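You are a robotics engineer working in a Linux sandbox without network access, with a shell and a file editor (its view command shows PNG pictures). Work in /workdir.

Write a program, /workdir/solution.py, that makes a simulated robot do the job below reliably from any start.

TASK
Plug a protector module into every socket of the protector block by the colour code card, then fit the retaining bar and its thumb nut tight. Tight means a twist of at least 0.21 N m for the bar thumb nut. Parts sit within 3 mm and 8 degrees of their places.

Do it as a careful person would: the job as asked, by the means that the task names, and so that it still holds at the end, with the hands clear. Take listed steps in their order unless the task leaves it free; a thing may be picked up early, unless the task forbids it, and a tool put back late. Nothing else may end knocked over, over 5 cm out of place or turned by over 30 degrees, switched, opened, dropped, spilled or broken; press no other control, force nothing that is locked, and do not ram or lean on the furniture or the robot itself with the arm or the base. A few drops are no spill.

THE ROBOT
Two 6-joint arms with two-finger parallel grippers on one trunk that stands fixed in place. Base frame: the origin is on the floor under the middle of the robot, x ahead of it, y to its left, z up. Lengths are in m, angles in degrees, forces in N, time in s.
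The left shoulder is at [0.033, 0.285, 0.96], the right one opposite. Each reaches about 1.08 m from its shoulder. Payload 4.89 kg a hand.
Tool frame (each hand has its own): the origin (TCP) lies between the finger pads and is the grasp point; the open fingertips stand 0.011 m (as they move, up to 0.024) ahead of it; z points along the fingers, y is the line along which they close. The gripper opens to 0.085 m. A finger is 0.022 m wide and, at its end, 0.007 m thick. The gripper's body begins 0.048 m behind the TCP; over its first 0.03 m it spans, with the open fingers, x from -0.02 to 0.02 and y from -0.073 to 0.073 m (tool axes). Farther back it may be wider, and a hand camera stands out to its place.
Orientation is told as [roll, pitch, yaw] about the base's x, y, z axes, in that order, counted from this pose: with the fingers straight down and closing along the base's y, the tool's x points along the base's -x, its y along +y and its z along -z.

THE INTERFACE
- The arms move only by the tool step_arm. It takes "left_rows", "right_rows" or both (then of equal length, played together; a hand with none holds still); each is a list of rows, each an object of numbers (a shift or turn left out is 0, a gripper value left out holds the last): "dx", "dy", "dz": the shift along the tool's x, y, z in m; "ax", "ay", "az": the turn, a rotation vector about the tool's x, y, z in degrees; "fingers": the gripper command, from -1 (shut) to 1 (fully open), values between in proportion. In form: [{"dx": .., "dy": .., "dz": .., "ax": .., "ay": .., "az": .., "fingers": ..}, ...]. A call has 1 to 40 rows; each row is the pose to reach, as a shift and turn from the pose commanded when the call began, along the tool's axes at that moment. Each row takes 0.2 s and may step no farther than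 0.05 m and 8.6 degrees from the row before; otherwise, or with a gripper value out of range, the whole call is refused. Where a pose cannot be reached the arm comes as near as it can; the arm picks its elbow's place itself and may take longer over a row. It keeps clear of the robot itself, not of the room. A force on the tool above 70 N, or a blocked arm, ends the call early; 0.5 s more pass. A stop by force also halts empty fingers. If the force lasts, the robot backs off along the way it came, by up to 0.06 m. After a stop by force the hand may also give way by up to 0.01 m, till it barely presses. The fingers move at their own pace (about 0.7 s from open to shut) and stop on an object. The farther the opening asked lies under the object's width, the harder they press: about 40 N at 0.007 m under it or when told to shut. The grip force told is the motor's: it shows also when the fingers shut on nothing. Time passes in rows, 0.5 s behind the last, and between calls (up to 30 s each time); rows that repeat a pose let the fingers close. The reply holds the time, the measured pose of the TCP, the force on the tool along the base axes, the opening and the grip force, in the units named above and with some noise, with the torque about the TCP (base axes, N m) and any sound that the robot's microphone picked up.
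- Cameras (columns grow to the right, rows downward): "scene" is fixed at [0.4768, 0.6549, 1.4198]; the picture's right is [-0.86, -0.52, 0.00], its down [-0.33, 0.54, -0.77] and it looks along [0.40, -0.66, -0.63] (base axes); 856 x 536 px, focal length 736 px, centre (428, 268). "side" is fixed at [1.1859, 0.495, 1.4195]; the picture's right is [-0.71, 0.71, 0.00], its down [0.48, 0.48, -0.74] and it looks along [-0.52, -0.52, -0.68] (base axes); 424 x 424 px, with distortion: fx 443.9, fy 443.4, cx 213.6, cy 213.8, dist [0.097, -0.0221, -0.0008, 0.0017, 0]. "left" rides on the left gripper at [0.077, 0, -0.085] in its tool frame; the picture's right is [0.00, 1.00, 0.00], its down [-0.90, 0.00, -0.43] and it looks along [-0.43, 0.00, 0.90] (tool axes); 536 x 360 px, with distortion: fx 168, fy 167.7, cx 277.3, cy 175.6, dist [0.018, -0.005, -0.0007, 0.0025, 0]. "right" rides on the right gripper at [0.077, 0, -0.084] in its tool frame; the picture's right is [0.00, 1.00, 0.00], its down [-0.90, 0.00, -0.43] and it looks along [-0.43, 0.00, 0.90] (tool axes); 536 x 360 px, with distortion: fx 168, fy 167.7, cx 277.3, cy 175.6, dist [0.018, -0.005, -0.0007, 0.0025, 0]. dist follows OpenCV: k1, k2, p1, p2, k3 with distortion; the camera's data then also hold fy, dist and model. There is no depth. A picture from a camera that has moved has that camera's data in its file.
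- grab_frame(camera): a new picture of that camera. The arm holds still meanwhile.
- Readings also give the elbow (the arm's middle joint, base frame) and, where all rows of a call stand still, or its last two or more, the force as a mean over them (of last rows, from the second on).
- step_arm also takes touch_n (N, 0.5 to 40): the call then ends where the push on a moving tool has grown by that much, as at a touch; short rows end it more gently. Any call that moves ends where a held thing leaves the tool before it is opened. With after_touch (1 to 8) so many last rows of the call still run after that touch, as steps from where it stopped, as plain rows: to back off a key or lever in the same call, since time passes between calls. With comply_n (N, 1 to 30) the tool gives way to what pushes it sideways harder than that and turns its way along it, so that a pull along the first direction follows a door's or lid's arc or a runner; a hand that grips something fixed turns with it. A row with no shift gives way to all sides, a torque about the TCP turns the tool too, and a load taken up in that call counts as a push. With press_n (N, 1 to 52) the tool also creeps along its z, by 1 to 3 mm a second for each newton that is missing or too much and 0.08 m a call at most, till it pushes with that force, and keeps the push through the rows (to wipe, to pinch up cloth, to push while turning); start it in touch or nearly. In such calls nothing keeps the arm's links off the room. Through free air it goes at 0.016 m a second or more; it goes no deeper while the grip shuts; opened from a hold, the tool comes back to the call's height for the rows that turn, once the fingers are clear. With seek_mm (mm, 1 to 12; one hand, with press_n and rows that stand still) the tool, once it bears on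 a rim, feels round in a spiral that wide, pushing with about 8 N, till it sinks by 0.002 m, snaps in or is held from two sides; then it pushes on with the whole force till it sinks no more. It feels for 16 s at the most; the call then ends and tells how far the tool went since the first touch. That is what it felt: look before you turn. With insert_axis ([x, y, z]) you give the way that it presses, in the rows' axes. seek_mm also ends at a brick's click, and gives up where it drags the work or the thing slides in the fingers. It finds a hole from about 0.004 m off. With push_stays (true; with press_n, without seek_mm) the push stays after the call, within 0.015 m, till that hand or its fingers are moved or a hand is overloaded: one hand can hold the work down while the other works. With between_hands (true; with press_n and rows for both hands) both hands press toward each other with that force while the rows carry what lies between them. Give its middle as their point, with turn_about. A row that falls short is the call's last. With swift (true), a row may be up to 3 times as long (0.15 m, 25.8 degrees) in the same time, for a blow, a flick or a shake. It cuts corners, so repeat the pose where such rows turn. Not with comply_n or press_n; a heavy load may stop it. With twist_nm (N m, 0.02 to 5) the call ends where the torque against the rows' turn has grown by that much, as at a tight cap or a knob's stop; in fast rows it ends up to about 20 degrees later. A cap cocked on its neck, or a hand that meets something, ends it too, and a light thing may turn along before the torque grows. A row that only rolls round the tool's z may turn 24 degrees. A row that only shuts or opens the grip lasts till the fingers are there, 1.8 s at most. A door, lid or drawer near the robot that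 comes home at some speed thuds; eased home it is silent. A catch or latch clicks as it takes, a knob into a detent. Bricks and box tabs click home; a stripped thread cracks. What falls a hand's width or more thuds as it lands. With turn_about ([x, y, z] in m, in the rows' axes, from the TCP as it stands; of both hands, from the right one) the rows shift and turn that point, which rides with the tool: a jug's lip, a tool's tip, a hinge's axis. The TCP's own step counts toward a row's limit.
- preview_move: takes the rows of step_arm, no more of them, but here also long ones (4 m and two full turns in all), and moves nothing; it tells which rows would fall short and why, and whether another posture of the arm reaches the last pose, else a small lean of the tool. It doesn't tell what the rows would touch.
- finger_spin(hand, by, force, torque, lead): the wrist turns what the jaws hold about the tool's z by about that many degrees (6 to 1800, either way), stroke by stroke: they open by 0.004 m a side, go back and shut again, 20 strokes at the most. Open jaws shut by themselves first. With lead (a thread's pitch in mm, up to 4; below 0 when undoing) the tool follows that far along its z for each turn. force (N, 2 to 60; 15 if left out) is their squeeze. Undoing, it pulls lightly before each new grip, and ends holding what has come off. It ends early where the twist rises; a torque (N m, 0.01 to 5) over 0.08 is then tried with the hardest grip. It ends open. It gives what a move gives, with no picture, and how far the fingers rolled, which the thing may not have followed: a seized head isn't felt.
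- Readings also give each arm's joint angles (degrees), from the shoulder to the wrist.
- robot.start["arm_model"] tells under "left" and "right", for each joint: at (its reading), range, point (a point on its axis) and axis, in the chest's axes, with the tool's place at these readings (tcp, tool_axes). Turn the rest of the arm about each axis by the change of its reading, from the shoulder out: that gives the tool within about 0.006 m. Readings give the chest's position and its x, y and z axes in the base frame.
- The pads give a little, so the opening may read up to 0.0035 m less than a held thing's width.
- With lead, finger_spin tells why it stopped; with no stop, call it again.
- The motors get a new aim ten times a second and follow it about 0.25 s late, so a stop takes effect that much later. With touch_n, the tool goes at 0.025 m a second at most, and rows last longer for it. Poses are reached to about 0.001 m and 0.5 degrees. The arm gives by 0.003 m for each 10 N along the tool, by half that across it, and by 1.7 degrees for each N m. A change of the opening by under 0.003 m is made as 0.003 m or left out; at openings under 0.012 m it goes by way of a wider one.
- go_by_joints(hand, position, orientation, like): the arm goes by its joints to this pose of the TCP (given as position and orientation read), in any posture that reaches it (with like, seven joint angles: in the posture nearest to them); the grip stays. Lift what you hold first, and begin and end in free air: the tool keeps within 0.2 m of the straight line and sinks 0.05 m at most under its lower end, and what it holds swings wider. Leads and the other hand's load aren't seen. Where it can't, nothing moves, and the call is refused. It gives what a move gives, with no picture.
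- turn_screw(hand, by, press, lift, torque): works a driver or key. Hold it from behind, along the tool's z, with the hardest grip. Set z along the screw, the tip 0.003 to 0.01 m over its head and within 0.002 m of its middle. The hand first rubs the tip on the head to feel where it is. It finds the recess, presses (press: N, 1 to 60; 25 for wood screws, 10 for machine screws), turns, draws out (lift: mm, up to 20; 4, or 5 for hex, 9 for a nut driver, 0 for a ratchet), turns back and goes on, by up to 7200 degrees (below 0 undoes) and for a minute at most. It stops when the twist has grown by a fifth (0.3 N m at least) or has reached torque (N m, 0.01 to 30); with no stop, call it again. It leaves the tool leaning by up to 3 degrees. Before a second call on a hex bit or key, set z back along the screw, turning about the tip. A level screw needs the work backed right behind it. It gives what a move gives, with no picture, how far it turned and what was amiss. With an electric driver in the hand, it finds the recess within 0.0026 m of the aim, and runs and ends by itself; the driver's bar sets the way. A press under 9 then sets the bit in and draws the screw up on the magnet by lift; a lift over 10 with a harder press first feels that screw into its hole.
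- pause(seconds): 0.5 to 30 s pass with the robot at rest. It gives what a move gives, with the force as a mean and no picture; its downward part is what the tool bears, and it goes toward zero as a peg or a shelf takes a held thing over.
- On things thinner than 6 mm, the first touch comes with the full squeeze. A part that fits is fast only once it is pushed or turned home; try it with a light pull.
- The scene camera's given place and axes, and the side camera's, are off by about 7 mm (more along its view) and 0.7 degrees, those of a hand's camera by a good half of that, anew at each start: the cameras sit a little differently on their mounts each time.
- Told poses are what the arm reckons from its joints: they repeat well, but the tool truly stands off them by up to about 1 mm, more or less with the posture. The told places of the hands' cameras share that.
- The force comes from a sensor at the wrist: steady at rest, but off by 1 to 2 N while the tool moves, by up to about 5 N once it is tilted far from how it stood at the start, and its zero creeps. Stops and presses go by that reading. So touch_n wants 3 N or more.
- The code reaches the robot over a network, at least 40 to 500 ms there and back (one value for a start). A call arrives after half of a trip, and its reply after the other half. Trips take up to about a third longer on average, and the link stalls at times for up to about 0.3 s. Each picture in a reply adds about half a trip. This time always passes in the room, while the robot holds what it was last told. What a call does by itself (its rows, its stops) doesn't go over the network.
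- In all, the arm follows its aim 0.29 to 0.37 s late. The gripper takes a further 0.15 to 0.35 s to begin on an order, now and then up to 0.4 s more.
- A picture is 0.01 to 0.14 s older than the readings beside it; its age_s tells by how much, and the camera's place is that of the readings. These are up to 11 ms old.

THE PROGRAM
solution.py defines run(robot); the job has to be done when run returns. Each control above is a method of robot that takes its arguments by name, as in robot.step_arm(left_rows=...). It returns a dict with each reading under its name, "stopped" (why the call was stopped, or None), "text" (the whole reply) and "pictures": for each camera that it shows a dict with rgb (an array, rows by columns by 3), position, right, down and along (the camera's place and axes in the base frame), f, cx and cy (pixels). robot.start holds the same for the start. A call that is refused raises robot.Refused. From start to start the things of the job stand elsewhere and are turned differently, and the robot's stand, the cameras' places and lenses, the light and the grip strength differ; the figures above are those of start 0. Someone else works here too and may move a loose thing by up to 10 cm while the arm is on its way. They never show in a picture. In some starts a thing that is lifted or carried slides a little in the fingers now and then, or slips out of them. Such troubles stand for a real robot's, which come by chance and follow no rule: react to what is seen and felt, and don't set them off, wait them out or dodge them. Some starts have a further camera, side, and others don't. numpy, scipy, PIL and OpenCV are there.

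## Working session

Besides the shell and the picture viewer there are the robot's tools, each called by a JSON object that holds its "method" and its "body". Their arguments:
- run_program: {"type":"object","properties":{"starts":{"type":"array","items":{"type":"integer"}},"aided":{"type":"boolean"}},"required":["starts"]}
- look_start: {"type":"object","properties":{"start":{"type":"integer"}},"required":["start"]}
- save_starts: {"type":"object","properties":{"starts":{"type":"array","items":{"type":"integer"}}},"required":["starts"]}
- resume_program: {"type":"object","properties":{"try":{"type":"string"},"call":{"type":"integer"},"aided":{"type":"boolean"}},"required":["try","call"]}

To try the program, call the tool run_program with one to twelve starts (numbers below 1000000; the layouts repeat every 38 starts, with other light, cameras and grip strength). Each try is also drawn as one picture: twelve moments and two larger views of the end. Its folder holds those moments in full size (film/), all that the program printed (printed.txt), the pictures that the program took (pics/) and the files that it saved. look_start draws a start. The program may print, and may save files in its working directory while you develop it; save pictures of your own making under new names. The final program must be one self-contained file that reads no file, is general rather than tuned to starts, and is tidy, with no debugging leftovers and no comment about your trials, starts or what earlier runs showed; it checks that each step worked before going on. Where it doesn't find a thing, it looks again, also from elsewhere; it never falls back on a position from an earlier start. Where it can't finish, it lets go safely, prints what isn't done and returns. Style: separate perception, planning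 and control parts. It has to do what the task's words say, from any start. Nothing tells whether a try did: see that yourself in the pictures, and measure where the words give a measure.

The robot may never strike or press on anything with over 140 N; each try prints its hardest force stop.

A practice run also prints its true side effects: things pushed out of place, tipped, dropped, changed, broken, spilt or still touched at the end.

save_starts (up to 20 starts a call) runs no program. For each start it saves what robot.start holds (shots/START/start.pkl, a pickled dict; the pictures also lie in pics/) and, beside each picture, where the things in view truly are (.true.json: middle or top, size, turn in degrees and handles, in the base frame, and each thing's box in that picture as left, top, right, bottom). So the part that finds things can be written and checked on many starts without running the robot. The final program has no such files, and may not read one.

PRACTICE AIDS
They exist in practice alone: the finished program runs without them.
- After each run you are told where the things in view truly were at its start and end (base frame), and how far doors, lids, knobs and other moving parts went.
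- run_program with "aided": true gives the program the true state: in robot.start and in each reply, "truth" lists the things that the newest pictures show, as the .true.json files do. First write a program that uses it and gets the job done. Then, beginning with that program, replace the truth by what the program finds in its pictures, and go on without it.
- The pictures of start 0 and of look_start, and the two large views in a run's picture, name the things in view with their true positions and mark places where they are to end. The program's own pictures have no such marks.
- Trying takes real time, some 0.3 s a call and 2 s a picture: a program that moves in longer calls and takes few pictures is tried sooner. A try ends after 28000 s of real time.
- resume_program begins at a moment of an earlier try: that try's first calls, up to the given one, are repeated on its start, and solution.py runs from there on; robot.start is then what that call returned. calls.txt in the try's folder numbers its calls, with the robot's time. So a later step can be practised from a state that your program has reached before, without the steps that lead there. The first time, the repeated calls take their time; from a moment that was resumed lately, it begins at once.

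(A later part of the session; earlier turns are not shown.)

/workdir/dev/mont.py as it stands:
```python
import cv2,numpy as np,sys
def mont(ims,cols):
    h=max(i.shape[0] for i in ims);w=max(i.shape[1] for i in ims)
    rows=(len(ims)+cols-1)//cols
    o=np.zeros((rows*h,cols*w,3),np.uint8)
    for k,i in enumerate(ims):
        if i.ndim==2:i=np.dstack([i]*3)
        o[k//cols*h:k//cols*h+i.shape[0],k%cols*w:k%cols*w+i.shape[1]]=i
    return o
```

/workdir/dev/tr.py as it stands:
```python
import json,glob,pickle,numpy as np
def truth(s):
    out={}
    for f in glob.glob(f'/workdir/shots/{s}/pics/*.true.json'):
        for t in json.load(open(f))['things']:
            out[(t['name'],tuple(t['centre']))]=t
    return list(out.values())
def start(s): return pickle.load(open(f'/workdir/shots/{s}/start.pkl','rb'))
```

```bash
cd /workdir; python3 -c "
import sys;sys.path.insert(0,'dev')
from mont import *
for b,ss in enumerate([(11,21,30,22,19,27)]):
    ims=[]
    for s in ss:
        i=cv2.imread(f'shots/{s}/pics/000_scene.png');cv2.putText(i,str(s),(10,30),0,1,(0,0,255),2);ims.append(i)
    cv2.imwrite(f'v/m{b}.png',mont(ims,2))
from tr import *
for s in (3,5,30):
  print([t for t in truth(s) if 'card' in t['name']])
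"
cat > dev/cam.py <<'E'
import numpy as np,cv2
def project(p,P):
    d=np.asarray(P,float)-np.asarray(p['position'])
    z=d@np.asarray(p['along']);x=d@np.asarray(p['right'])/z;y=d@np.asarray(p['down'])/z
    if p.get('dist') is not None:
        k1,k2,p1,p2,k3=p['dist'];r=x*x+y*y;g=1+k1*r+k2*r*r+k3*r**3
        x,y=x*g+2*p1*x*y+p2*(r+2*x*x),y*g+p1*(r+2*y*y)+2*p2*x*y
    return np.stack([p['f']*x+p['cx'],p.get('fy',p['f'])*y+p['cy']],-1)
def ortho(p,c,yaw,w,h,res):
    a=np.radians(yaw);ex=np.array([np.cos(a),np.sin(a),0]);ey=np.array([-np.sin(a),np.cos(a),0])
    u,v=np.meshgrid(np.arange(-w/2,w/2,res),np.arange(h/2,-h/2,-res))
    uv=project(p,np.array(c)+u[...,None]*ex+v[...,None]*ey).astype(np.float32)
    return cv2.remap(p['rgb'],uv[...,0],uv[...,1],cv2.INTER_CUBIC)
E
python3 -c "
import sys;sys.path.insert(0,'dev')
from mont import *;from tr import *;from cam import *
ims=[]
for s in range(38):
    d=start(s);b=[t for t in truth(s) if t['name']=='protector block'][0]
    i=ortho(d['pictures']['scene'],b['centre'][:2]+[0.765],b['yaw'],0.26,0.14,0.0008)[...,::-1].copy();cv2.putText(i,str(s),(2,15),0,.6,(0,0,255),2);ims.append(i)
cv2.imwrite('v/m1.png',mont(ims,5))
"
```

```text
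[{'name': 'colour code card', 'centre': [0.906, 0.115, 0.79], 'size': [0.22, 0.071, 0.101], 'yaw': -90.0, 'tilt': 0, 'foot_top_z': [0.74, 0.841], 'box': [197, 212, 294, 266]}]
[{'name': 'colour code card', 'centre': [0.956, 0.115, 0.79], 'size': [0.22, 0.071, 0.101], 'yaw': -90.0, 'tilt': 0, 'foot_top_z': [0.74, 0.841], 'box': [195, 220, 277, 262]}]
[{'name': 'colour code card', 'centre': [1.006, 0.165, 0.79], 'size': [0.22, 0.071, 0.101], 'yaw': -90.0, 'tilt': 0, 'foot_top_z': [0.74, 0.841], 'box': [204, 232, 284, 273]}]
```

View /workdir/v/m0.png

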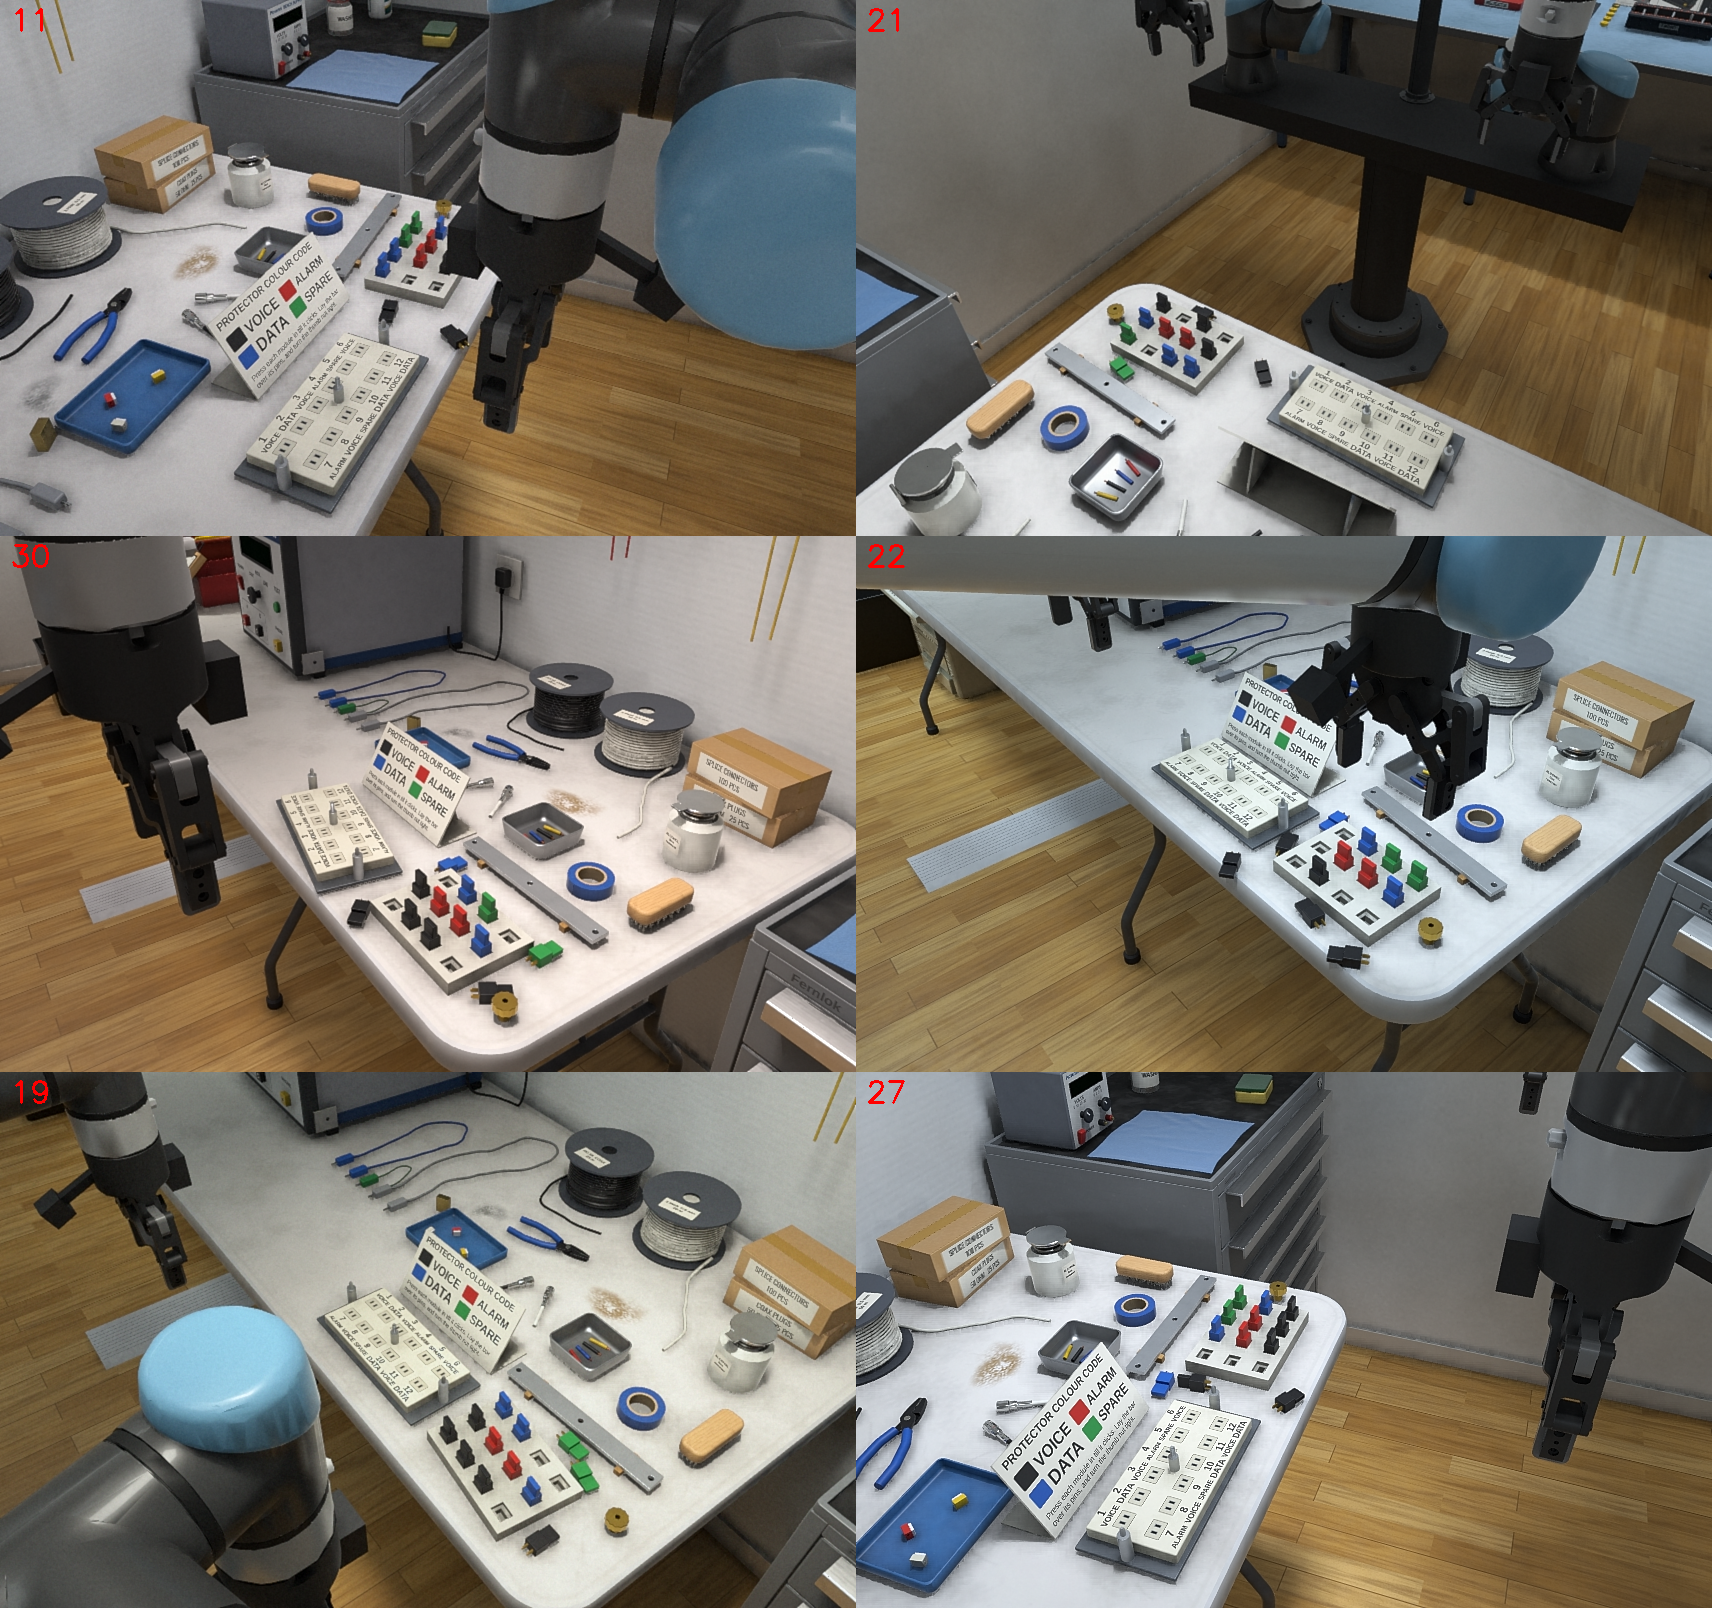

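View /workdir/v/m1.png

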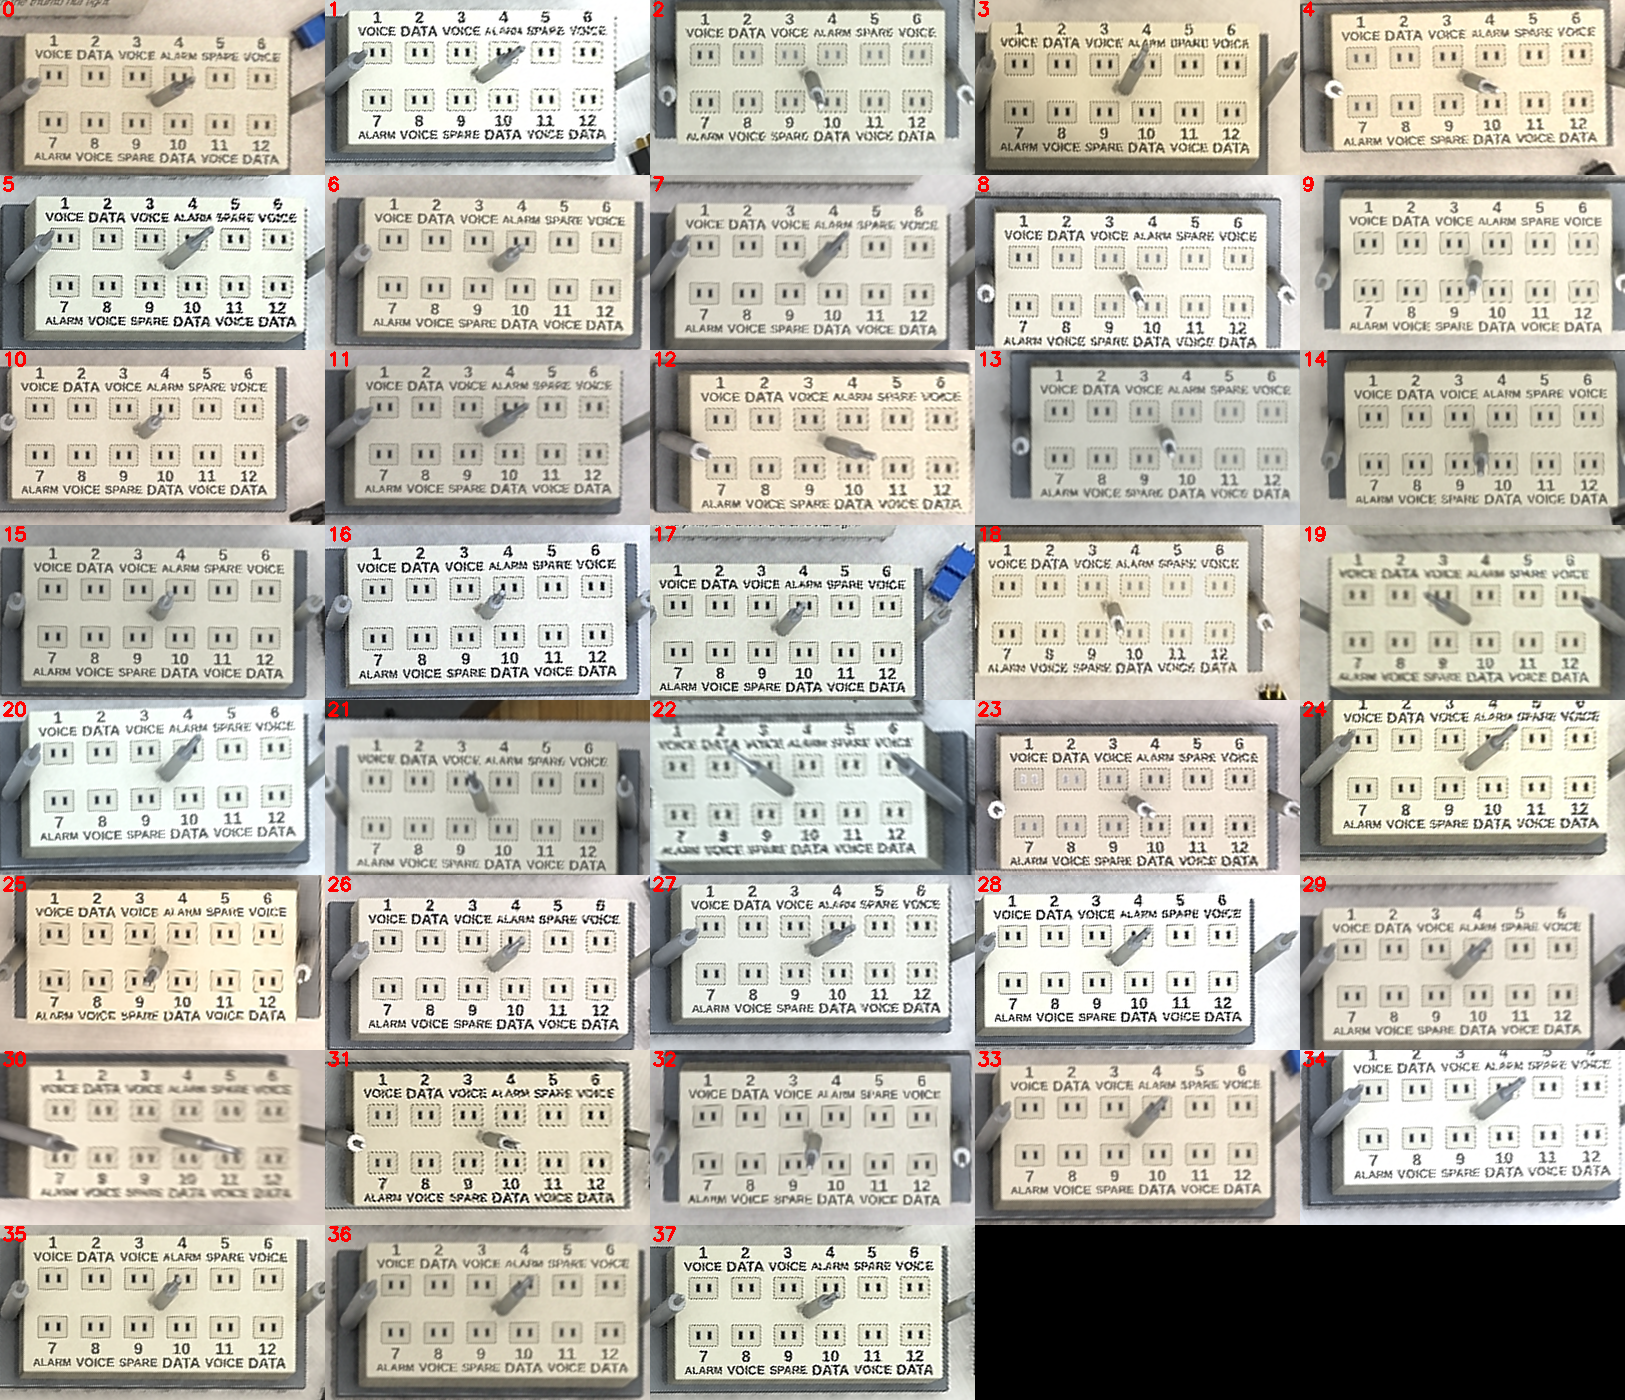

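```bash
cd /workdir; cat > dev/base0.py <<'E'
import numpy as np, cv2, pickle, time
from scipy.spatial.transform import Rotation as Rot
DOWN=np.diag([-1.,1,-1])
def rot(axis,deg): return Rot.from_euler(axis,deg,degrees=True).as_matrix()
def pose(R,p):
    T=np.eye(4);T[:3,:3]=R;T[:3,3]=p;return T
def tool(p,yaw=0,pitch=0,roll=0): return pose(rot('z',yaw)@rot('y',pitch)@rot('x',roll)@DOWN,p)
class Bot:
    def __init__(s,robot):
        s.r=robot;s.last=robot.start;s.log=[];s.cmd={h:s.T(h) for h in('left','right')};s.truth=robot.start.get('truth')
    def T(s,h):
        return pose(rot('xyz',s.last[h+'_orientation'])@DOWN,s.last[h+'_position'])
    def call(s,name,**kw):
        s.last=getattr(s.r,name)(**kw)
        if s.last.get('truth'): s.truth=s.last['truth']
        return s.last
    def rows(s,h,Ts,fingers=None,step=0.04,turn=8):
        T0=s.cmd[h];out=[];A=T0
        for B in Ts:
            rv=Rot.from_matrix(A[:3,:3].T@B[:3,:3]).as_rotvec()
            n=max(1,int(np.ceil(max(np.linalg.norm(B[:3,3]-A[:3,3])/step,np.degrees(np.linalg.norm(rv))/turn))))
            for k in range(1,n+1):
                D=np.linalg.inv(T0)@pose(A[:3,:3]@Rot.from_rotvec(rv*k/n).as_matrix(),A[:3,3]+(B[:3,3]-A[:3,3])*k/n)
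                v=Rot.from_matrix(D[:3,:3]).as_rotvec(degrees=True)
                r=dict(zip(('dx','dy','dz','ax','ay','az'),map(float,[*D[:3,3],*v])))
                if fingers is not None:r['fingers']=fingers
                out.append(r)
            A=B
        return out
    def move(s,h,*Ts,width=None,step=0.04,turn=8,hold=0,**kw):
        rows=s.rows(h,Ts,None if width is None else float(np.clip(width/0.0425-1,-1,1)),step,turn)
        rows+=rows[-1:]*hold
        r=s.call('step_arm',**{h+'_rows':rows},**kw)
        s.cmd[h]=Ts[-1] if not(r['stopped'] or 'press_n' in kw) else s.T(h)
        return r
    def grip(s,h,w): return s.move(h,s.cmd[h],width=w)
    def show(s,h,tag=''):
        r=s.last;D=s.T(h)
        print(tag,'t=%.1f'%r['time'],r[h+'_position'],r[h+'_orientation'],'err',np.round(1000*(D[:3,3]-s.cmd[h][:3,3]),1),'F',r[h+'_force'],'M',r[h+'_moment'],'w',r[h+'_grip_width'],r[h+'_finger_force'],r['stopped'],{k:v for k,v in r.items() if not k.startswith(('left_','right_','chest')) and k not in('time','text','stopped','pictures','truth')})
    def look(s,c,tag=''):
        r=s.r.grab_frame(camera=c);p=dict(r['pictures'][c])
        if r.get('truth'): s.truth=r['truth']
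        p.update(tag=tag,cam=c,truth=r.get('truth'),read={k:v for k,v in r.items() if k not in('pictures','truth')},T={h:s.T(h) for h in('left','right')})
        s.log.append(p);return p
    def save(s): pickle.dump(s.log,open('log.pkl','wb'))
    def things(s,n): return [t for t in s.truth if t['name']==n]
    def near(s,n,p): return min(s.things(n),key=lambda t:np.linalg.norm(np.array(t['centre'])-p))
E
cat > dev/e1.py <<'E'
def run(robot):
    import os
    print(os.getcwd(),os.listdir('.'))
    b=Bot(robot)
    try:
        t=time.time()
        r=b.move('left',tool([0.55,0.42,1.0]));print(time.time()-t,r.keys(),r['pictures'].keys(),r['text'],r.get('truth'))
        for k,(p,y,pi,ro) in enumerate([([0.85,0.155,0.90],0,0,0),([0.83,0.155,0.83],0,0,0),([0.783,0.18,0.83],90,0,0),([0.783,0.10,0.83],-90,0,0),([0.81,0.155,0.84],0,-30,0),([0.81,0.12,0.85],0,0,25),
              ([0.86,-0.1,0.92],0,0,0),([0.83,-0.1,0.83],0,0,0),([0.783,-0.07,0.83],90,0,0),([0.74,-0.012,0.82],0,0,0),([0.806,-0.21,0.82],90,0,0),([0.95,-0.09,0.83],0,-20,0)]):
            t=time.time();b.move('right',tool(p,y,pi,ro));b.show('right',k);t1=time.time()
            p=b.look('right',k);print(t1-t,time.time()-t1,p['read']['right_position'],p['read']['right_joint angles'],p['read']['time'])
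        print(p['read'],p['truth'])
        h='right'
        b.move(h,tool([0.783,-0.037,0.84],90),width=0.03);b.show(h)
        b.move(h,tool([0.783,-0.037,0.797],90),step=0.02);b.show(h);b.look(h,'pre')
        b.grip(h,0);b.show(h,'grip');b.look(h,'grip')
        b.move(h,tool([0.783,-0.037,0.87],90));b.show(h);b.look(h,'held');print(b.near('protector module',b.T(h)[:3,3]))
        b.move(h,tool([0.76,0.0,0.90],90));b.show(h)
        b.move('left',tool([0.76,0.2,0.95],-90,-20))
        b.move('left',tool([0.76,0.08,0.93],-90,-65));b.show('left');b.look('left','side');b.look('scene');b.look('side')
        b.move('left',tool([0.76,0.12,0.93],-90,-65))
        b.move(h,tool([0.76,0.0,0.90],0));b.look('left','front');b.look('scene');b.look('side')
    finally: b.save()
E
cat dev/base0.py dev/e1.py > solution.py
```

```text
(no output)
```

{"method": "run_program", "body": {"starts": [0], "aided": true}}

```text
start 0: the program crashed; ended at 6 s after 3 calls; force stops 0; side effects: none; picture: runs/003_start0/film.png
truly, at the start (base frame, m): protector block middle [0.783, 0.155, 0.77], turned -90.0 degrees; retaining bar middle [0.917, -0.089, 0.753], turned -90.0 degrees; protector module middle [0.699, -0.012, 0.748], turned 179.0 degrees; protector module middle [0.783, -0.163, 0.768], turned -90.0 degrees; protector module middle [0.704, -0.111, 0.748], turned -9.0 degrees; protector module middle [0.783, -0.079, 0.768], turned -90.0 degrees; protector module middle [0.825, -0.121, 0.768], turned -90.0 degrees; protector module middle [0.741, -0.121, 0.768], turned -90.0 degrees; protector module middle [0.783, -0.121, 0.768], turned -90.0 degrees; protector module middle [0.741, -0.163, 0.768], turned -90.0 degrees; protector module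 middle [0.868, -0.146, 0.748], turned -17.0 degrees; protector module middle [0.857, 0.0, 0.748], turned -148.0 degrees; protector module middle [0.783, -0.037, 0.768], turned -90.0 degrees; protector module middle [0.825, -0.079, 0.768], turned -90.0 degrees; bar thumb nut middle [0.806, -0.239, 0.752], turned 76.0 degrees; module holder middle [0.783, -0.1, 0.75], turned -90.0 degrees
truly, at the end (base frame, m): protector block middle [0.783, 0.155, 0.77], turned -90.0 degrees; retaining bar middle [0.917, -0.089, 0.753], turned -90.0 degrees; protector module middle [0.699, -0.012, 0.748], turned 179.0 degrees; protector module middle [0.783, -0.163, 0.768], turned -90.0 degrees; protector module middle [0.704, -0.111, 0.748], turned -9.0 degrees; protector module middle [0.783, -0.079, 0.768], turned -90.0 degrees; protector module middle [0.825, -0.121, 0.768], turned -90.0 degrees; protector module middle [0.741, -0.121, 0.768], turned -90.0 degrees; protector module middle [0.783, -0.121, 0.768], turned -90.0 degrees; protector module middle [0.741, -0.163, 0.768], turned -90.0 degrees; protector module middle [0.868, -0.146, 0.748], turned -17.0 degrees; protector module middle [0.857, 0.0, 0.748], turned -148.0 degrees; protector module middle [0.783, -0.037, 0.768], turned -90.0 degrees; protector module middle [0.825, -0.079, 0.768], turned -90.0 degrees; bar thumb nut middle [0.806, -0.239, 0.752], turned 76.0 degrees; colour code card middle [0.896, 0.267, 0.79], turned -89.0 degrees
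 'protector module', 'centre': [0.783, -0.079, 0.768], 'size': [0.02, 0.016, 0.047], 'yaw': -90.0, 'tilt': 0, 'foot_top_z': [0.745, 0.792]}, {'name': 'protector module', 'centre': [0.825, -0.121, 0.768], 'size': [0.02, 0.016, 0.047], 'yaw': -90.0, 'tilt': 0, 'foot_top_z': [0.745, 0.792]}, {'name': 'protector module', 'centre': [0.741, -0.121, 0.768], 'size': [0.02, 0.016, 0.047], 'yaw': -90.0, 'tilt': 0, 'foot_top_z': [0.745, 0.792]}, {'name': 'protector module', 'centre': [0.783, -0.121, 0.768], 'size': [0.02, 0.016, 0.047], 'yaw': -90.0, 'tilt': 0, 'foot_top_z': [0.745, 0.792]}, {'name': 'protector module', 'centre': [0.741, -0.163, 0.768], 'size': [0.02, 0.016, 0.047], 'yaw': -90.0, 'tilt': 0, 'foot_top_z': [0.745, 0.792]}, {'name': 'protector module', 'centre': [0.868, -0.146, 0.748], 'size': [0.02, 0.016, 0.047], 'yaw': -17.0, 'tilt': 90, 'foot_top_z': [0.74, 0.756]}, {'name': 'protector module', 'centre': [0.857, 0.0, 0.748], 'size': [0.02, 0.016, 0.047], 'yaw': -148.0, 'tilt': 90, 'foot_top_z': [0.74, 0.756]}, {'name': 'protector module', 'centre': [0.783, -0.037, 0.768], 'size': [0.02, 0.016, 0.047], 'yaw': -90.0, 'tilt': 0, 'foot_top_z': [0.745, 0.792]}, {'name': 'protector module', 'centre': [0.825, -0.079, 0.768], 'size': [0.02, 0.016, 0.047], 'yaw': -90.0, 'tilt': 0, 'foot_top_z': [0.745, 0.792]}, {'name': 'bar thumb nut', 'centre': [0.806, -0.239, 0.752], 'size': [0.028, 0.028, 0.025], 'yaw': 76.0, 'tilt': 0, 'foot_top_z': [0.74, 0.765]}, {'name': 'module holder', 'centre': [0.783, -0.1, 0.75], 'size': [0.17, 0.124, 0.02], 'yaw': -90.0, 'tilt': 0, 'foot_top_z': [0.74, 0.76]}]
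0 t=5.1 [0.8054, 0.0856, 0.926] [0.0, -0.1, 0.0] err [-44.6 -69.4  26. ] F [-0.2, 0.1, -0.3] M [-0.02, -0.03, 0.01] w 0.0852 0.0 None {'right hand out of reach, approached as far as the arm can': 'row 10 (row 10: joint 3 at its end (1 is at the shoulder); short by 0.009 m and 0.0 degrees)', "right joints allow a turn about the tool's z of": [150.0, -200.0]}
Traceback (most recent call last):
  File "solution.py", line 58, in run
    p=b.look('right',k);print(t1-t,time.time()-t1,p['read']['right_position'],p['read']['right_joint angles'],p['read']['time'])
                                                  ~~~~~~~~~^^^^^^^^^^^^^^^^^^
KeyError: 'right_position'
```

```bash
cd /workdir; ls -R runs/003_start0 | head -40; head -c 2200 runs/003_start0/printed.txt; cat runs/003_start0/calls.txt | cut -c1-200
cat > dev/e1.py <<'E'
def run(robot):
    import sys
    sys.stdout=open('out.txt','w',buffering=1)
    b=Bot(robot)
    try:
        for k,(p,y,pi,ro) in enumerate([([0.85,0.155,0.90],0,0,0),([0.83,0.155,0.83],0,0,0),([0.783,0.18,0.83],90,0,0),([0.783,0.10,0.83],-90,0,0),([0.81,0.155,0.84],0,-30,0),([0.81,0.12,0.85],0,0,25),
              ([0.86,-0.1,0.92],0,0,0),([0.83,-0.1,0.83],0,0,0),([0.783,-0.07,0.83],90,0,0),([0.74,-0.012,0.82],0,0,0),([0.806,-0.21,0.82],90,0,0),([0.95,-0.09,0.83],0,-20,0)]):
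            h='left' if k<6 else 'right'
            if k==6: b.move('left',tool([0.55,0.42,1.0]))
            t=time.time();b.move(h,tool(p,y,pi,ro));b.show(h,k);t1=time.time()
            p=b.look(h,k);print(t1-t,time.time()-t1,b.last[h+'_joint angles'],np.linalg.inv(b.T(h))@np.r_[p['position'],1])
        print(p['read'])
        h='right'
        b.move(h,tool([0.783,-0.037,0.84],90),width=0.03);b.show(h)
        b.move(h,tool([0.783,-0.037,0.797],90),step=0.02);b.show(h);b.look(h,'pre')
        b.grip(h,0);b.show(h,'grip');b.look(h,'grip')
        b.move(h,tool([0.783,-0.037,0.87],90));b.show(h);b.look(h,'held');print(b.near('protector module',b.T(h)[:3,3]))
        b.move(h,tool([0.76,0.0,0.90],90));b.show(h)
        b.move('left',tool([0.76,0.2,0.98],-90,-20))
        b.move('left',tool([0.76,0.07,0.96],-90,-55));b.show('left');b.look('left','side');b.look('scene');b.look('side')
        b.move('left',tool([0.76,0.12,0.96],-90,-55))
        b.move(h,tool([0.76,0.0,0.90],0));b.look('left','front');b.look('scene');b.look('side')
    finally: b.save()
E
sed -i "s/T={h:s.T(h) for h in('left','right')})/T={h:s.T(h) for h in('left','right')},last={k:v for k,v in s.last.items() if k not in('pictures','truth')})/" dev/base0.py
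cat dev/base0.py dev/e1.py > solution.py
```

```text
runs/003_start0:
calls.txt
film
film.png
log.pkl
pics
printed.txt
solution.py

runs/003_start0/film:
00_0s.png
01_0s.png
02_0s.png
03_5s.png
04_5s.png
05_5s.png
06_5s.png
07_5s.png
08_5s.png
09_6s.png
10_6s.png
11_6s.png

runs/003_start0/pics:
000_left.json
000_left.png
000_right.json
000_right.png
000_scene.json
000_scene.png
000_side.json
000_side.png
004_right.json
004_right.png
/workdir/runs/003_start0 ['.link', 'solution.py', 'printed.txt', 'pics']
1.4015562534332275 dict_keys(['stopped', 'text', 'time', 'left_position', 'left_orientation', 'left_force', 'left_moment', 'left_grip_width', 'left_finger_force', 'left_joint angles', 'left_elbow', 'right_position', 'right_orientation', 'right_force', 'right_moment', 'right_grip_width', 'right_finger_force', 'right_joint angles', 'right_elbow', "left joints allow a turn about the tool's z of", 'chest position', 'chest axes', 'truth', 'pictures']) dict_keys([]) time: 2.0
left_position: [0.5499, 0.4203, 1.0005]
left_orientation: [-0.1, -0.1, 0.0]
left_force: [-0.1, -0.3, 0.3]
left_moment: [0.03, 0.0, -0.01]
left_grip_width: 0.0852
left_finger_force: 0.2
left_joint angles: [-16.0, 0.8, 0.0, 110.5, 111.4, 89.9, -16.0]
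left_elbow: [0.068, 0.4151, 1.3851]
right_position: [0.6161, -0.2192, 1.0459]
right_orientation: [0.0, 0.0, 0.0]
right_force: [-0.1, 0.4, -0.3]
right_moment: [-0.07, -0.02, 0.01]
right_grip_width: 0.0852
right_finger_force: 0.0
right_joint angles: [6.8, 12.7, 0.0, 90.1, 102.8, 90.0, 6.8]
right_elbow: [0.1518, -0.4021, 1.375]
left joints allow a turn about the tool's z of: [160.0, -190.0]
chest position: [-0.0, -0.0, 0.96]
chest axes: [[1.0, 0.0001, 0.0], [-0.0001, 1.0, 0.0], [0.0, 0.0, 1.0]] [{'name': 'protector block', 'centre': [0.783, 0.155, 0.77], 'size': [0.25, 0.12, 0.06], 'yaw': -90.0, 'tilt': 0, 'foot_top_z': [0.74, 0.8]}, {'name': 'retaining bar', 'centre': [0.917, -0.089, 0.753], 'size': [0.25, 0.028, 0.006], 'yaw': -90.0, 'tilt': 0, 'foot_top_z': [0.75, 0.756]}, {'name': 'protector module', 'centre': [0.699, -0.012, 0.748], 'size': [0.02, 0.016, 0.047], 'yaw': 179.0, 'tilt': 90, 'foot_top_z': [0.74, 0.756]}, {'name': 'protector module', 'centre': [0.783, -0.163, 0.768], 'size': [0.02, 0.016, 0.047], 'yaw': -90.0, 'tilt': 0, 'foot_top_z': [0.745, 0.792]}, {'name': 'protector module', 'centre': [0.704, -0.111, 0.748], 'size': [0.02, 0.016, 0.047], 'yaw': -9.0, 'tilt': 90, 'foot_top_z': [0.74, 0.756]}, {'name': 'protector module', 'centre': [0.783, -0.079, 0.768], 'size': [0.02, 0.016, 0.047], 'yaw': -90.0, 'tilt': 0, 'foot_top_z': [0.745, 0.792]}, {'name': 'protector modu1 2.0 s step_arm
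2 5.1 s step_arm
3 5.4 s grab_frame
```

{"method": "run_program", "body": {"starts": [0], "aided": true}}

```text
start 0: the program ran to its end; ended at 65 s after 43 calls; force stops 0; side effects: prot module is still touched; picture: runs/004_start0/film.png
truly, at the start (base frame, m): protector block middle [0.783, 0.155, 0.77], turned -90.0 degrees; retaining bar middle [0.917, -0.089, 0.753], turned -90.0 degrees; protector module middle [0.699, -0.012, 0.748], turned 179.0 degrees; protector module middle [0.783, -0.163, 0.768], turned -90.0 degrees; protector module middle [0.704, -0.111, 0.748], turned -9.0 degrees; protector module middle [0.783, -0.079, 0.768], turned -90.0 degrees; protector module middle [0.825, -0.121, 0.768], turned -90.0 degrees; protector module middle [0.741, -0.121, 0.768], turned -90.0 degrees; protector module middle [0.783, -0.121, 0.768], turned -90.0 degrees; protector module middle [0.741, -0.163, 0.768], turned -90.0 degrees; protector module middle [0.868, -0.146, 0.748], turned -17.0 degrees; protector module middle [0.857, 0.0, 0.748], turned -148.0 degrees; protector module middle [0.783, -0.037, 0.768], turned -90.0 degrees; protector module middle [0.825, -0.079, 0.768], turned -90.0 degrees; bar thumb nut middle [0.806, -0.239, 0.752], turned 76.0 degrees; module holder middle [0.783, -0.1, 0.75], turned -90.0 degrees
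truly, at the end (base frame, m): protector block middle [0.783, 0.155, 0.77], turned -90.0 degrees; retaining bar middle [0.917, -0.089, 0.753], turned -90.0 degrees; protector module middle [0.699, -0.012, 0.748], turned 179.0 degrees; protector module middle [0.783, -0.163, 0.768], turned -90.0 degrees; protector module middle [0.704, -0.111, 0.748], turned -9.0 degrees; protector module middle [0.783, -0.079, 0.768], turned -90.0 degrees; protector module middle [0.825, -0.121, 0.768], turned -90.0 degrees; protector module middle [0.741, -0.121, 0.768], turned -90.0 degrees; protector module middle [0.783, -0.121, 0.768], turned -90.0 degrees; protector module middle [0.741, -0.163, 0.768], turned -90.0 degrees; protector module middle [0.868, -0.146, 0.748], turned -17.0 degrees; protector module middle [0.857, 0.0, 0.748], turned -148.0 degrees; protector module middle [0.759, 0.0, 0.869], turned -180.0 degrees; protector module middle [0.825, -0.079, 0.768], turned -90.0 degrees; bar thumb nut middle [0.806, -0.239, 0.752], turned 76.0 degrees; module holder middle [0.783, -0.1, 0.75], turned -90.0 degrees
```

```bash
cd /workdir; d=$(ls -d runs/* | tail -1); cat $d/out.txt | sed "s/joints allow a turn about the tool's z of//"; ls $d $d/pics
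```

```text
0 t=2.8 [0.8494, 0.155, 0.9002] [0.1, 0.1, 0.0] err [-0.6  0.   0.2] F [0.1, 0.0, 0.1] M [-0.03, 0.01, -0.02] w 0.0852 0.1 None {"left ": [180.0, -160.0]}
1.9959290027618408 1.1592483520507812 [9.3, 52.6, 0.0, 48.5, 101.0, 90.1, 9.3] [ 7.70471886e-02 -9.52927085e-04 -8.42674472e-02  1.00000000e+00]
1 t=4.4 [0.8297, 0.1553, 0.8299] [0.0, -0.1, 0.0] err [-0.3  0.3 -0.1] F [-0.3, -0.2, 0.1] M [0.03, -0.04, 0.0] w 0.0852 0.1 None {"left ": [180.0, -160.0]}
1.0137953758239746 0.9715783596038818 [9.5, 52.8, 0.0, 58.9, 111.8, 90.0, 9.5] [ 0.07665258 -0.001      -0.08453391  1.        ]
2 t=8.0 [0.7828, 0.1801, 0.8303] [-0.2, 0.1, 90.2] err [-0.2  0.1  0.3] F [0.2, -0.2, 0.0] M [0.02, 0.03, 0.0] w 0.0852 0.1 None {"left ": [270.0, -70.0]}
2.581164598464966 1.3395555019378662 [8.2, 45.6, 0.0, 72.6, 118.4, 89.9, 98.4] [ 7.78465395e-02  1.76035168e-04 -8.45653907e-02  1.00000000e+00]
3 t=13.9 [0.7833, 0.1005, 0.8303] [0.1, 0.3, -90.2] err [0.3 0.5 0.3] F [0.1, 0.4, 0.1] M [-0.05, 0.03, 0.0] w 0.0852 0.1 None {"left ": [100.0, -250.0]}
3.6967623233795166 1.3408474922180176 [14.2, 49.5, 0.0, 65.2, 114.8, 90.3, -76.0] [ 7.55411265e-02 -5.14828942e-04 -8.44066535e-02  1.00000000e+00]
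4 t=17.5 [0.8099, 0.1552, 0.8399] [0.0, -29.8, -0.1] err [-0.1  0.2 -0.1] F [-0.1, 0.0, 0.6] M [-0.02, 0.03, 0.03] w 0.0852 0.1 None {"left ": [180.0, -160.0]}
2.3066132068634033 3.29378604888916 [11.5, 43.8, 0.0, 88.9, 162.0, 95.6, 9.9] [ 7.69181939e-02 -8.89890660e-04 -8.46154214e-02  1.00000000e+00]
5 t=19.9 [0.8098, 0.1203, 0.8502] [24.8, -0.2, -0.2] err [-0.2  0.3  0.2] F [-0.3, 0.8, -1.1] M [-0.04, -0.04, -0.06] w 0.0852 0.0 None {"left ": [190.0, -150.0]}
1.3409628868103027 5.5471577644348145 [19.1, 58.1, 0.0, 46.7, 96.5, 113.5, 20.7] [ 7.69053134e-02 -9.96182662e-04 -8.50282917e-02  1.00000000e+00]
6 t=25.7 [0.8602, -0.0994, 0.9203] [-0.1, 0.1, 0.0] err [0.2 0.6 0.3] F [-1.1, -0.6, -0.1] M [0.08, -0.17, 0.01] w 0.0852 0.2 None {"right ": [160.0, -180.0]}
1.8972115516662598 2.7592360973358154 [12.9, 58.1, 0.0, 35.1, 93.1, 90.1, 12.9] [ 7.69473633e-02 -8.47245010e-04 -8.43644799e-02  1.00000000e+00]
7 t=27.5 [0.8298, -0.0999, 0.83] [0.0, 0.0, 0.0] err [-0.2  0.1  0. ] F [0.2, 0.3, -0.1] M [-0.05, 0.02, 0.0] w 0.0852 0.1 None {"right ": [160.0, -180.0]}
1.1114115715026855 1.2942373752593994 [13.3, 55.9, 0.0, 53.0, 108.9, 90.0, 13.3] [ 7.68e-02 -9.00e-04 -8.44e-02  1.00e+00]
8 t=31.2 [0.7824, -0.0703, 0.8301] [-0.1, -0.1, 89.9] err [-0.6 -0.3  0.1] F [0.2, -0.3, 0.1] M [0.04, 0.02, 0.0] w 0.0852 0.1 None {"right ": [240.0, -100.0]}
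2.5706591606140137 2.30714750289917 [16.2, 51.2, 0.0, 62.1, 113.4, 89.9, -73.7] [ 7.76517592e-02 -4.83677276e-04 -8.47349418e-02  1.00000000e+00]
9 t=34.8 [0.7405, -0.0123, 0.8193] [0.0, -0.1, -0.2] err [ 0.5 -0.3 -0.7] F [-0.4, 0.1, 0.3] M [-0.02, -0.07, 0.0] w 0.0852 0.0 None {"right ": [150.0, -190.0]}
2.8778133392333984 1.3489997386932373 [21.2, 50.5, 0.0, 65.0, 115.6, 90.0, 21.4] [ 7.69508854e-02 -3.69128615e-04 -8.50344341e-02  1.00000000e+00]
10 t=38.5 [0.8057, -0.2105, 0.8199] [0.0, -0.3, 90.0] err [-0.3 -0.5 -0.1] F [-0.7, 1.3, -0.4] M [-0.19, -0.1, 0.0] w 0.0852 0.0 None {"right ": [260.0, -90.0]}
2.4975366592407227 1.7262928485870361 [5.6, 48.0, 0.0, 69.8, 117.9, 89.7, -84.3] [ 7.74575404e-02  2.00000000e-04 -8.47067260e-02  1.00000000e+00]
11 t=42.2 [0.9499, -0.0904, 0.8297] [-0.1, -19.8, -0.3] err [-0.1 -0.4 -0.3] F [-0.4, -0.2, -0.2] M [0.03, -0.08, 0.01] w 0.0852 0.1 None {"right ": [160.0, -180.0]}
2.664743185043335 1.0932013988494873 [13.4, 66.6, 0.0, 38.8, 124.7, 94.7, 12.9] [ 7.69385574e-02 -7.76231580e-04 -8.44536905e-02  1.00000000e+00]
{'stopped': None, 'text': 'taken', 'taken': ''}
 t=46.0 [0.7824, -0.0368, 0.8397] [0.1, 0.0, 89.9] err [-0.6  0.2 -0.3] F [-0.1, 0.0, -0.9] M [-0.01, -0.03, 0.01] w 0.03 0.0 None {"right ": [240.0, -100.0]}
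 t=47.4 [0.783, -0.0369, 0.7968] [0.1, 0.0, 89.8] err [ 0.   0.1 -0.2] F [-0.1, 0.5, -0.1] M [-0.08, -0.04, 0.01] w 0.03 0.0 None {"right ": [240.0, -100.0]}
grip t=49.5 [0.7832, -0.0367, 0.799] [0.1, 0.0, 89.8] err [0.2 0.3 2. ] F [-1.5, 0.0, 2.4] M [-0.02, -0.11, -0.01] w 0.0072 39.8 None {"right ": [240.0, -100.0]}
 t=51.1 [0.783, -0.0368, 0.8691] [0.1, 0.0, 89.8] err [ 0.   0.2 -0.9] F [0.3, 0.9, -0.3] M [-0.13, 0.03, -0.01] w 0.0068 39.4 None {"right ": [240.0, -100.0]}
{'name': 'protector module', 'centre': [0.783, -0.037, 0.839], 'size': [0.02, 0.016, 0.047], 'yaw': -90.0, 'tilt': 0, 'foot_top_z': [0.816, 0.863]}
 t=52.7 [0.7599, -0.0, 0.8996] [0.1, 0.0, 89.8] err [-0.1 -0.  -0.4] F [0.2, -0.6, -0.2] M [0.08, 0.01, 0.0] w 0.0068 39.5 None {"right ": [240.0, -100.0]}
 t=57.9 [0.7602, 0.0702, 0.9604] [0.0, -54.7, -90.2] err [0.2 0.2 0.4] F [2.1, -1.6, 1.5] M [0.28, 0.19, -0.24] w 0.0852 0.1 None {"left ": [80.0, -260.0]}
runs/004_start0:
calls.txt
film
film.png
log.pkl
out.txt
pics
printed.txt
solution.py

runs/004_start0/pics:
000_left.json
000_left.png
000_right.json
000_right.png
000_scene.json
000_scene.png
000_side.json
000_side.png
002_left.json
002_left.png
004_left.json
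004_left.png
007_left.json
007_left.png
010_left.json
010_left.png
012_left.json
012_left.png
015_left.json
015_left.png
019_right.json
019_right.png
021_right.json
021_right.png
024_right.json
024_right.png
026_right.json
026_right.png
029_right.json
029_right.png
031_right.json
031_right.png
035_right.json
035_right.png
037_right.json
037_right.png
040_right.json
040_right.png
045_left.json
045_left.png
046_scene.json
046_scene.png
047_side.json
047_side.png
051_left.json
051_left.png
052_scene.json
052_scene.png
053_side.json
053_side.png
```

```bash
cd /workdir; cat > dev/show.py <<'E'
import sys,pickle,glob
sys.path.insert(0,'/workdir/dev')
from mont import *
def load(r): return pickle.load(open(glob.glob(f'/workdir/runs/{int(r):03d}_*/log.pkl')[0],'rb'))
if __name__=='__main__':
    L=load(sys.argv[1]);idx=eval(sys.argv[2]);sc=float(sys.argv[3]);cols=int(sys.argv[4]);crop=eval(sys.argv[5]) if len(sys.argv)>5 else None
    ims=[]
    for k in idx:
        i=L[k]['rgb'][...,::-1]
        if crop:i=i[crop[1]:crop[3],crop[0]:crop[2]]
        i=cv2.resize(i,None,fx=sc,fy=sc,interpolation=cv2.INTER_CUBIC);cv2.putText(i,f"{k} {L[k].get('tag','')}",(4,16),0,.55,(0,255,255),2);ims.append(i)
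    cv2.imwrite('/workdir/v/s.png',mont(ims,cols))
E
python3 dev/show.py 4 "[0,1,2,4,6,7,9,10,11,12,13,14]" 1 3; cp v/s.png v/s1.png; python3 dev/show.py 4 "[15,18]" 3.5 2 "(170,0,400,260)"
```

```text
(no output)
```

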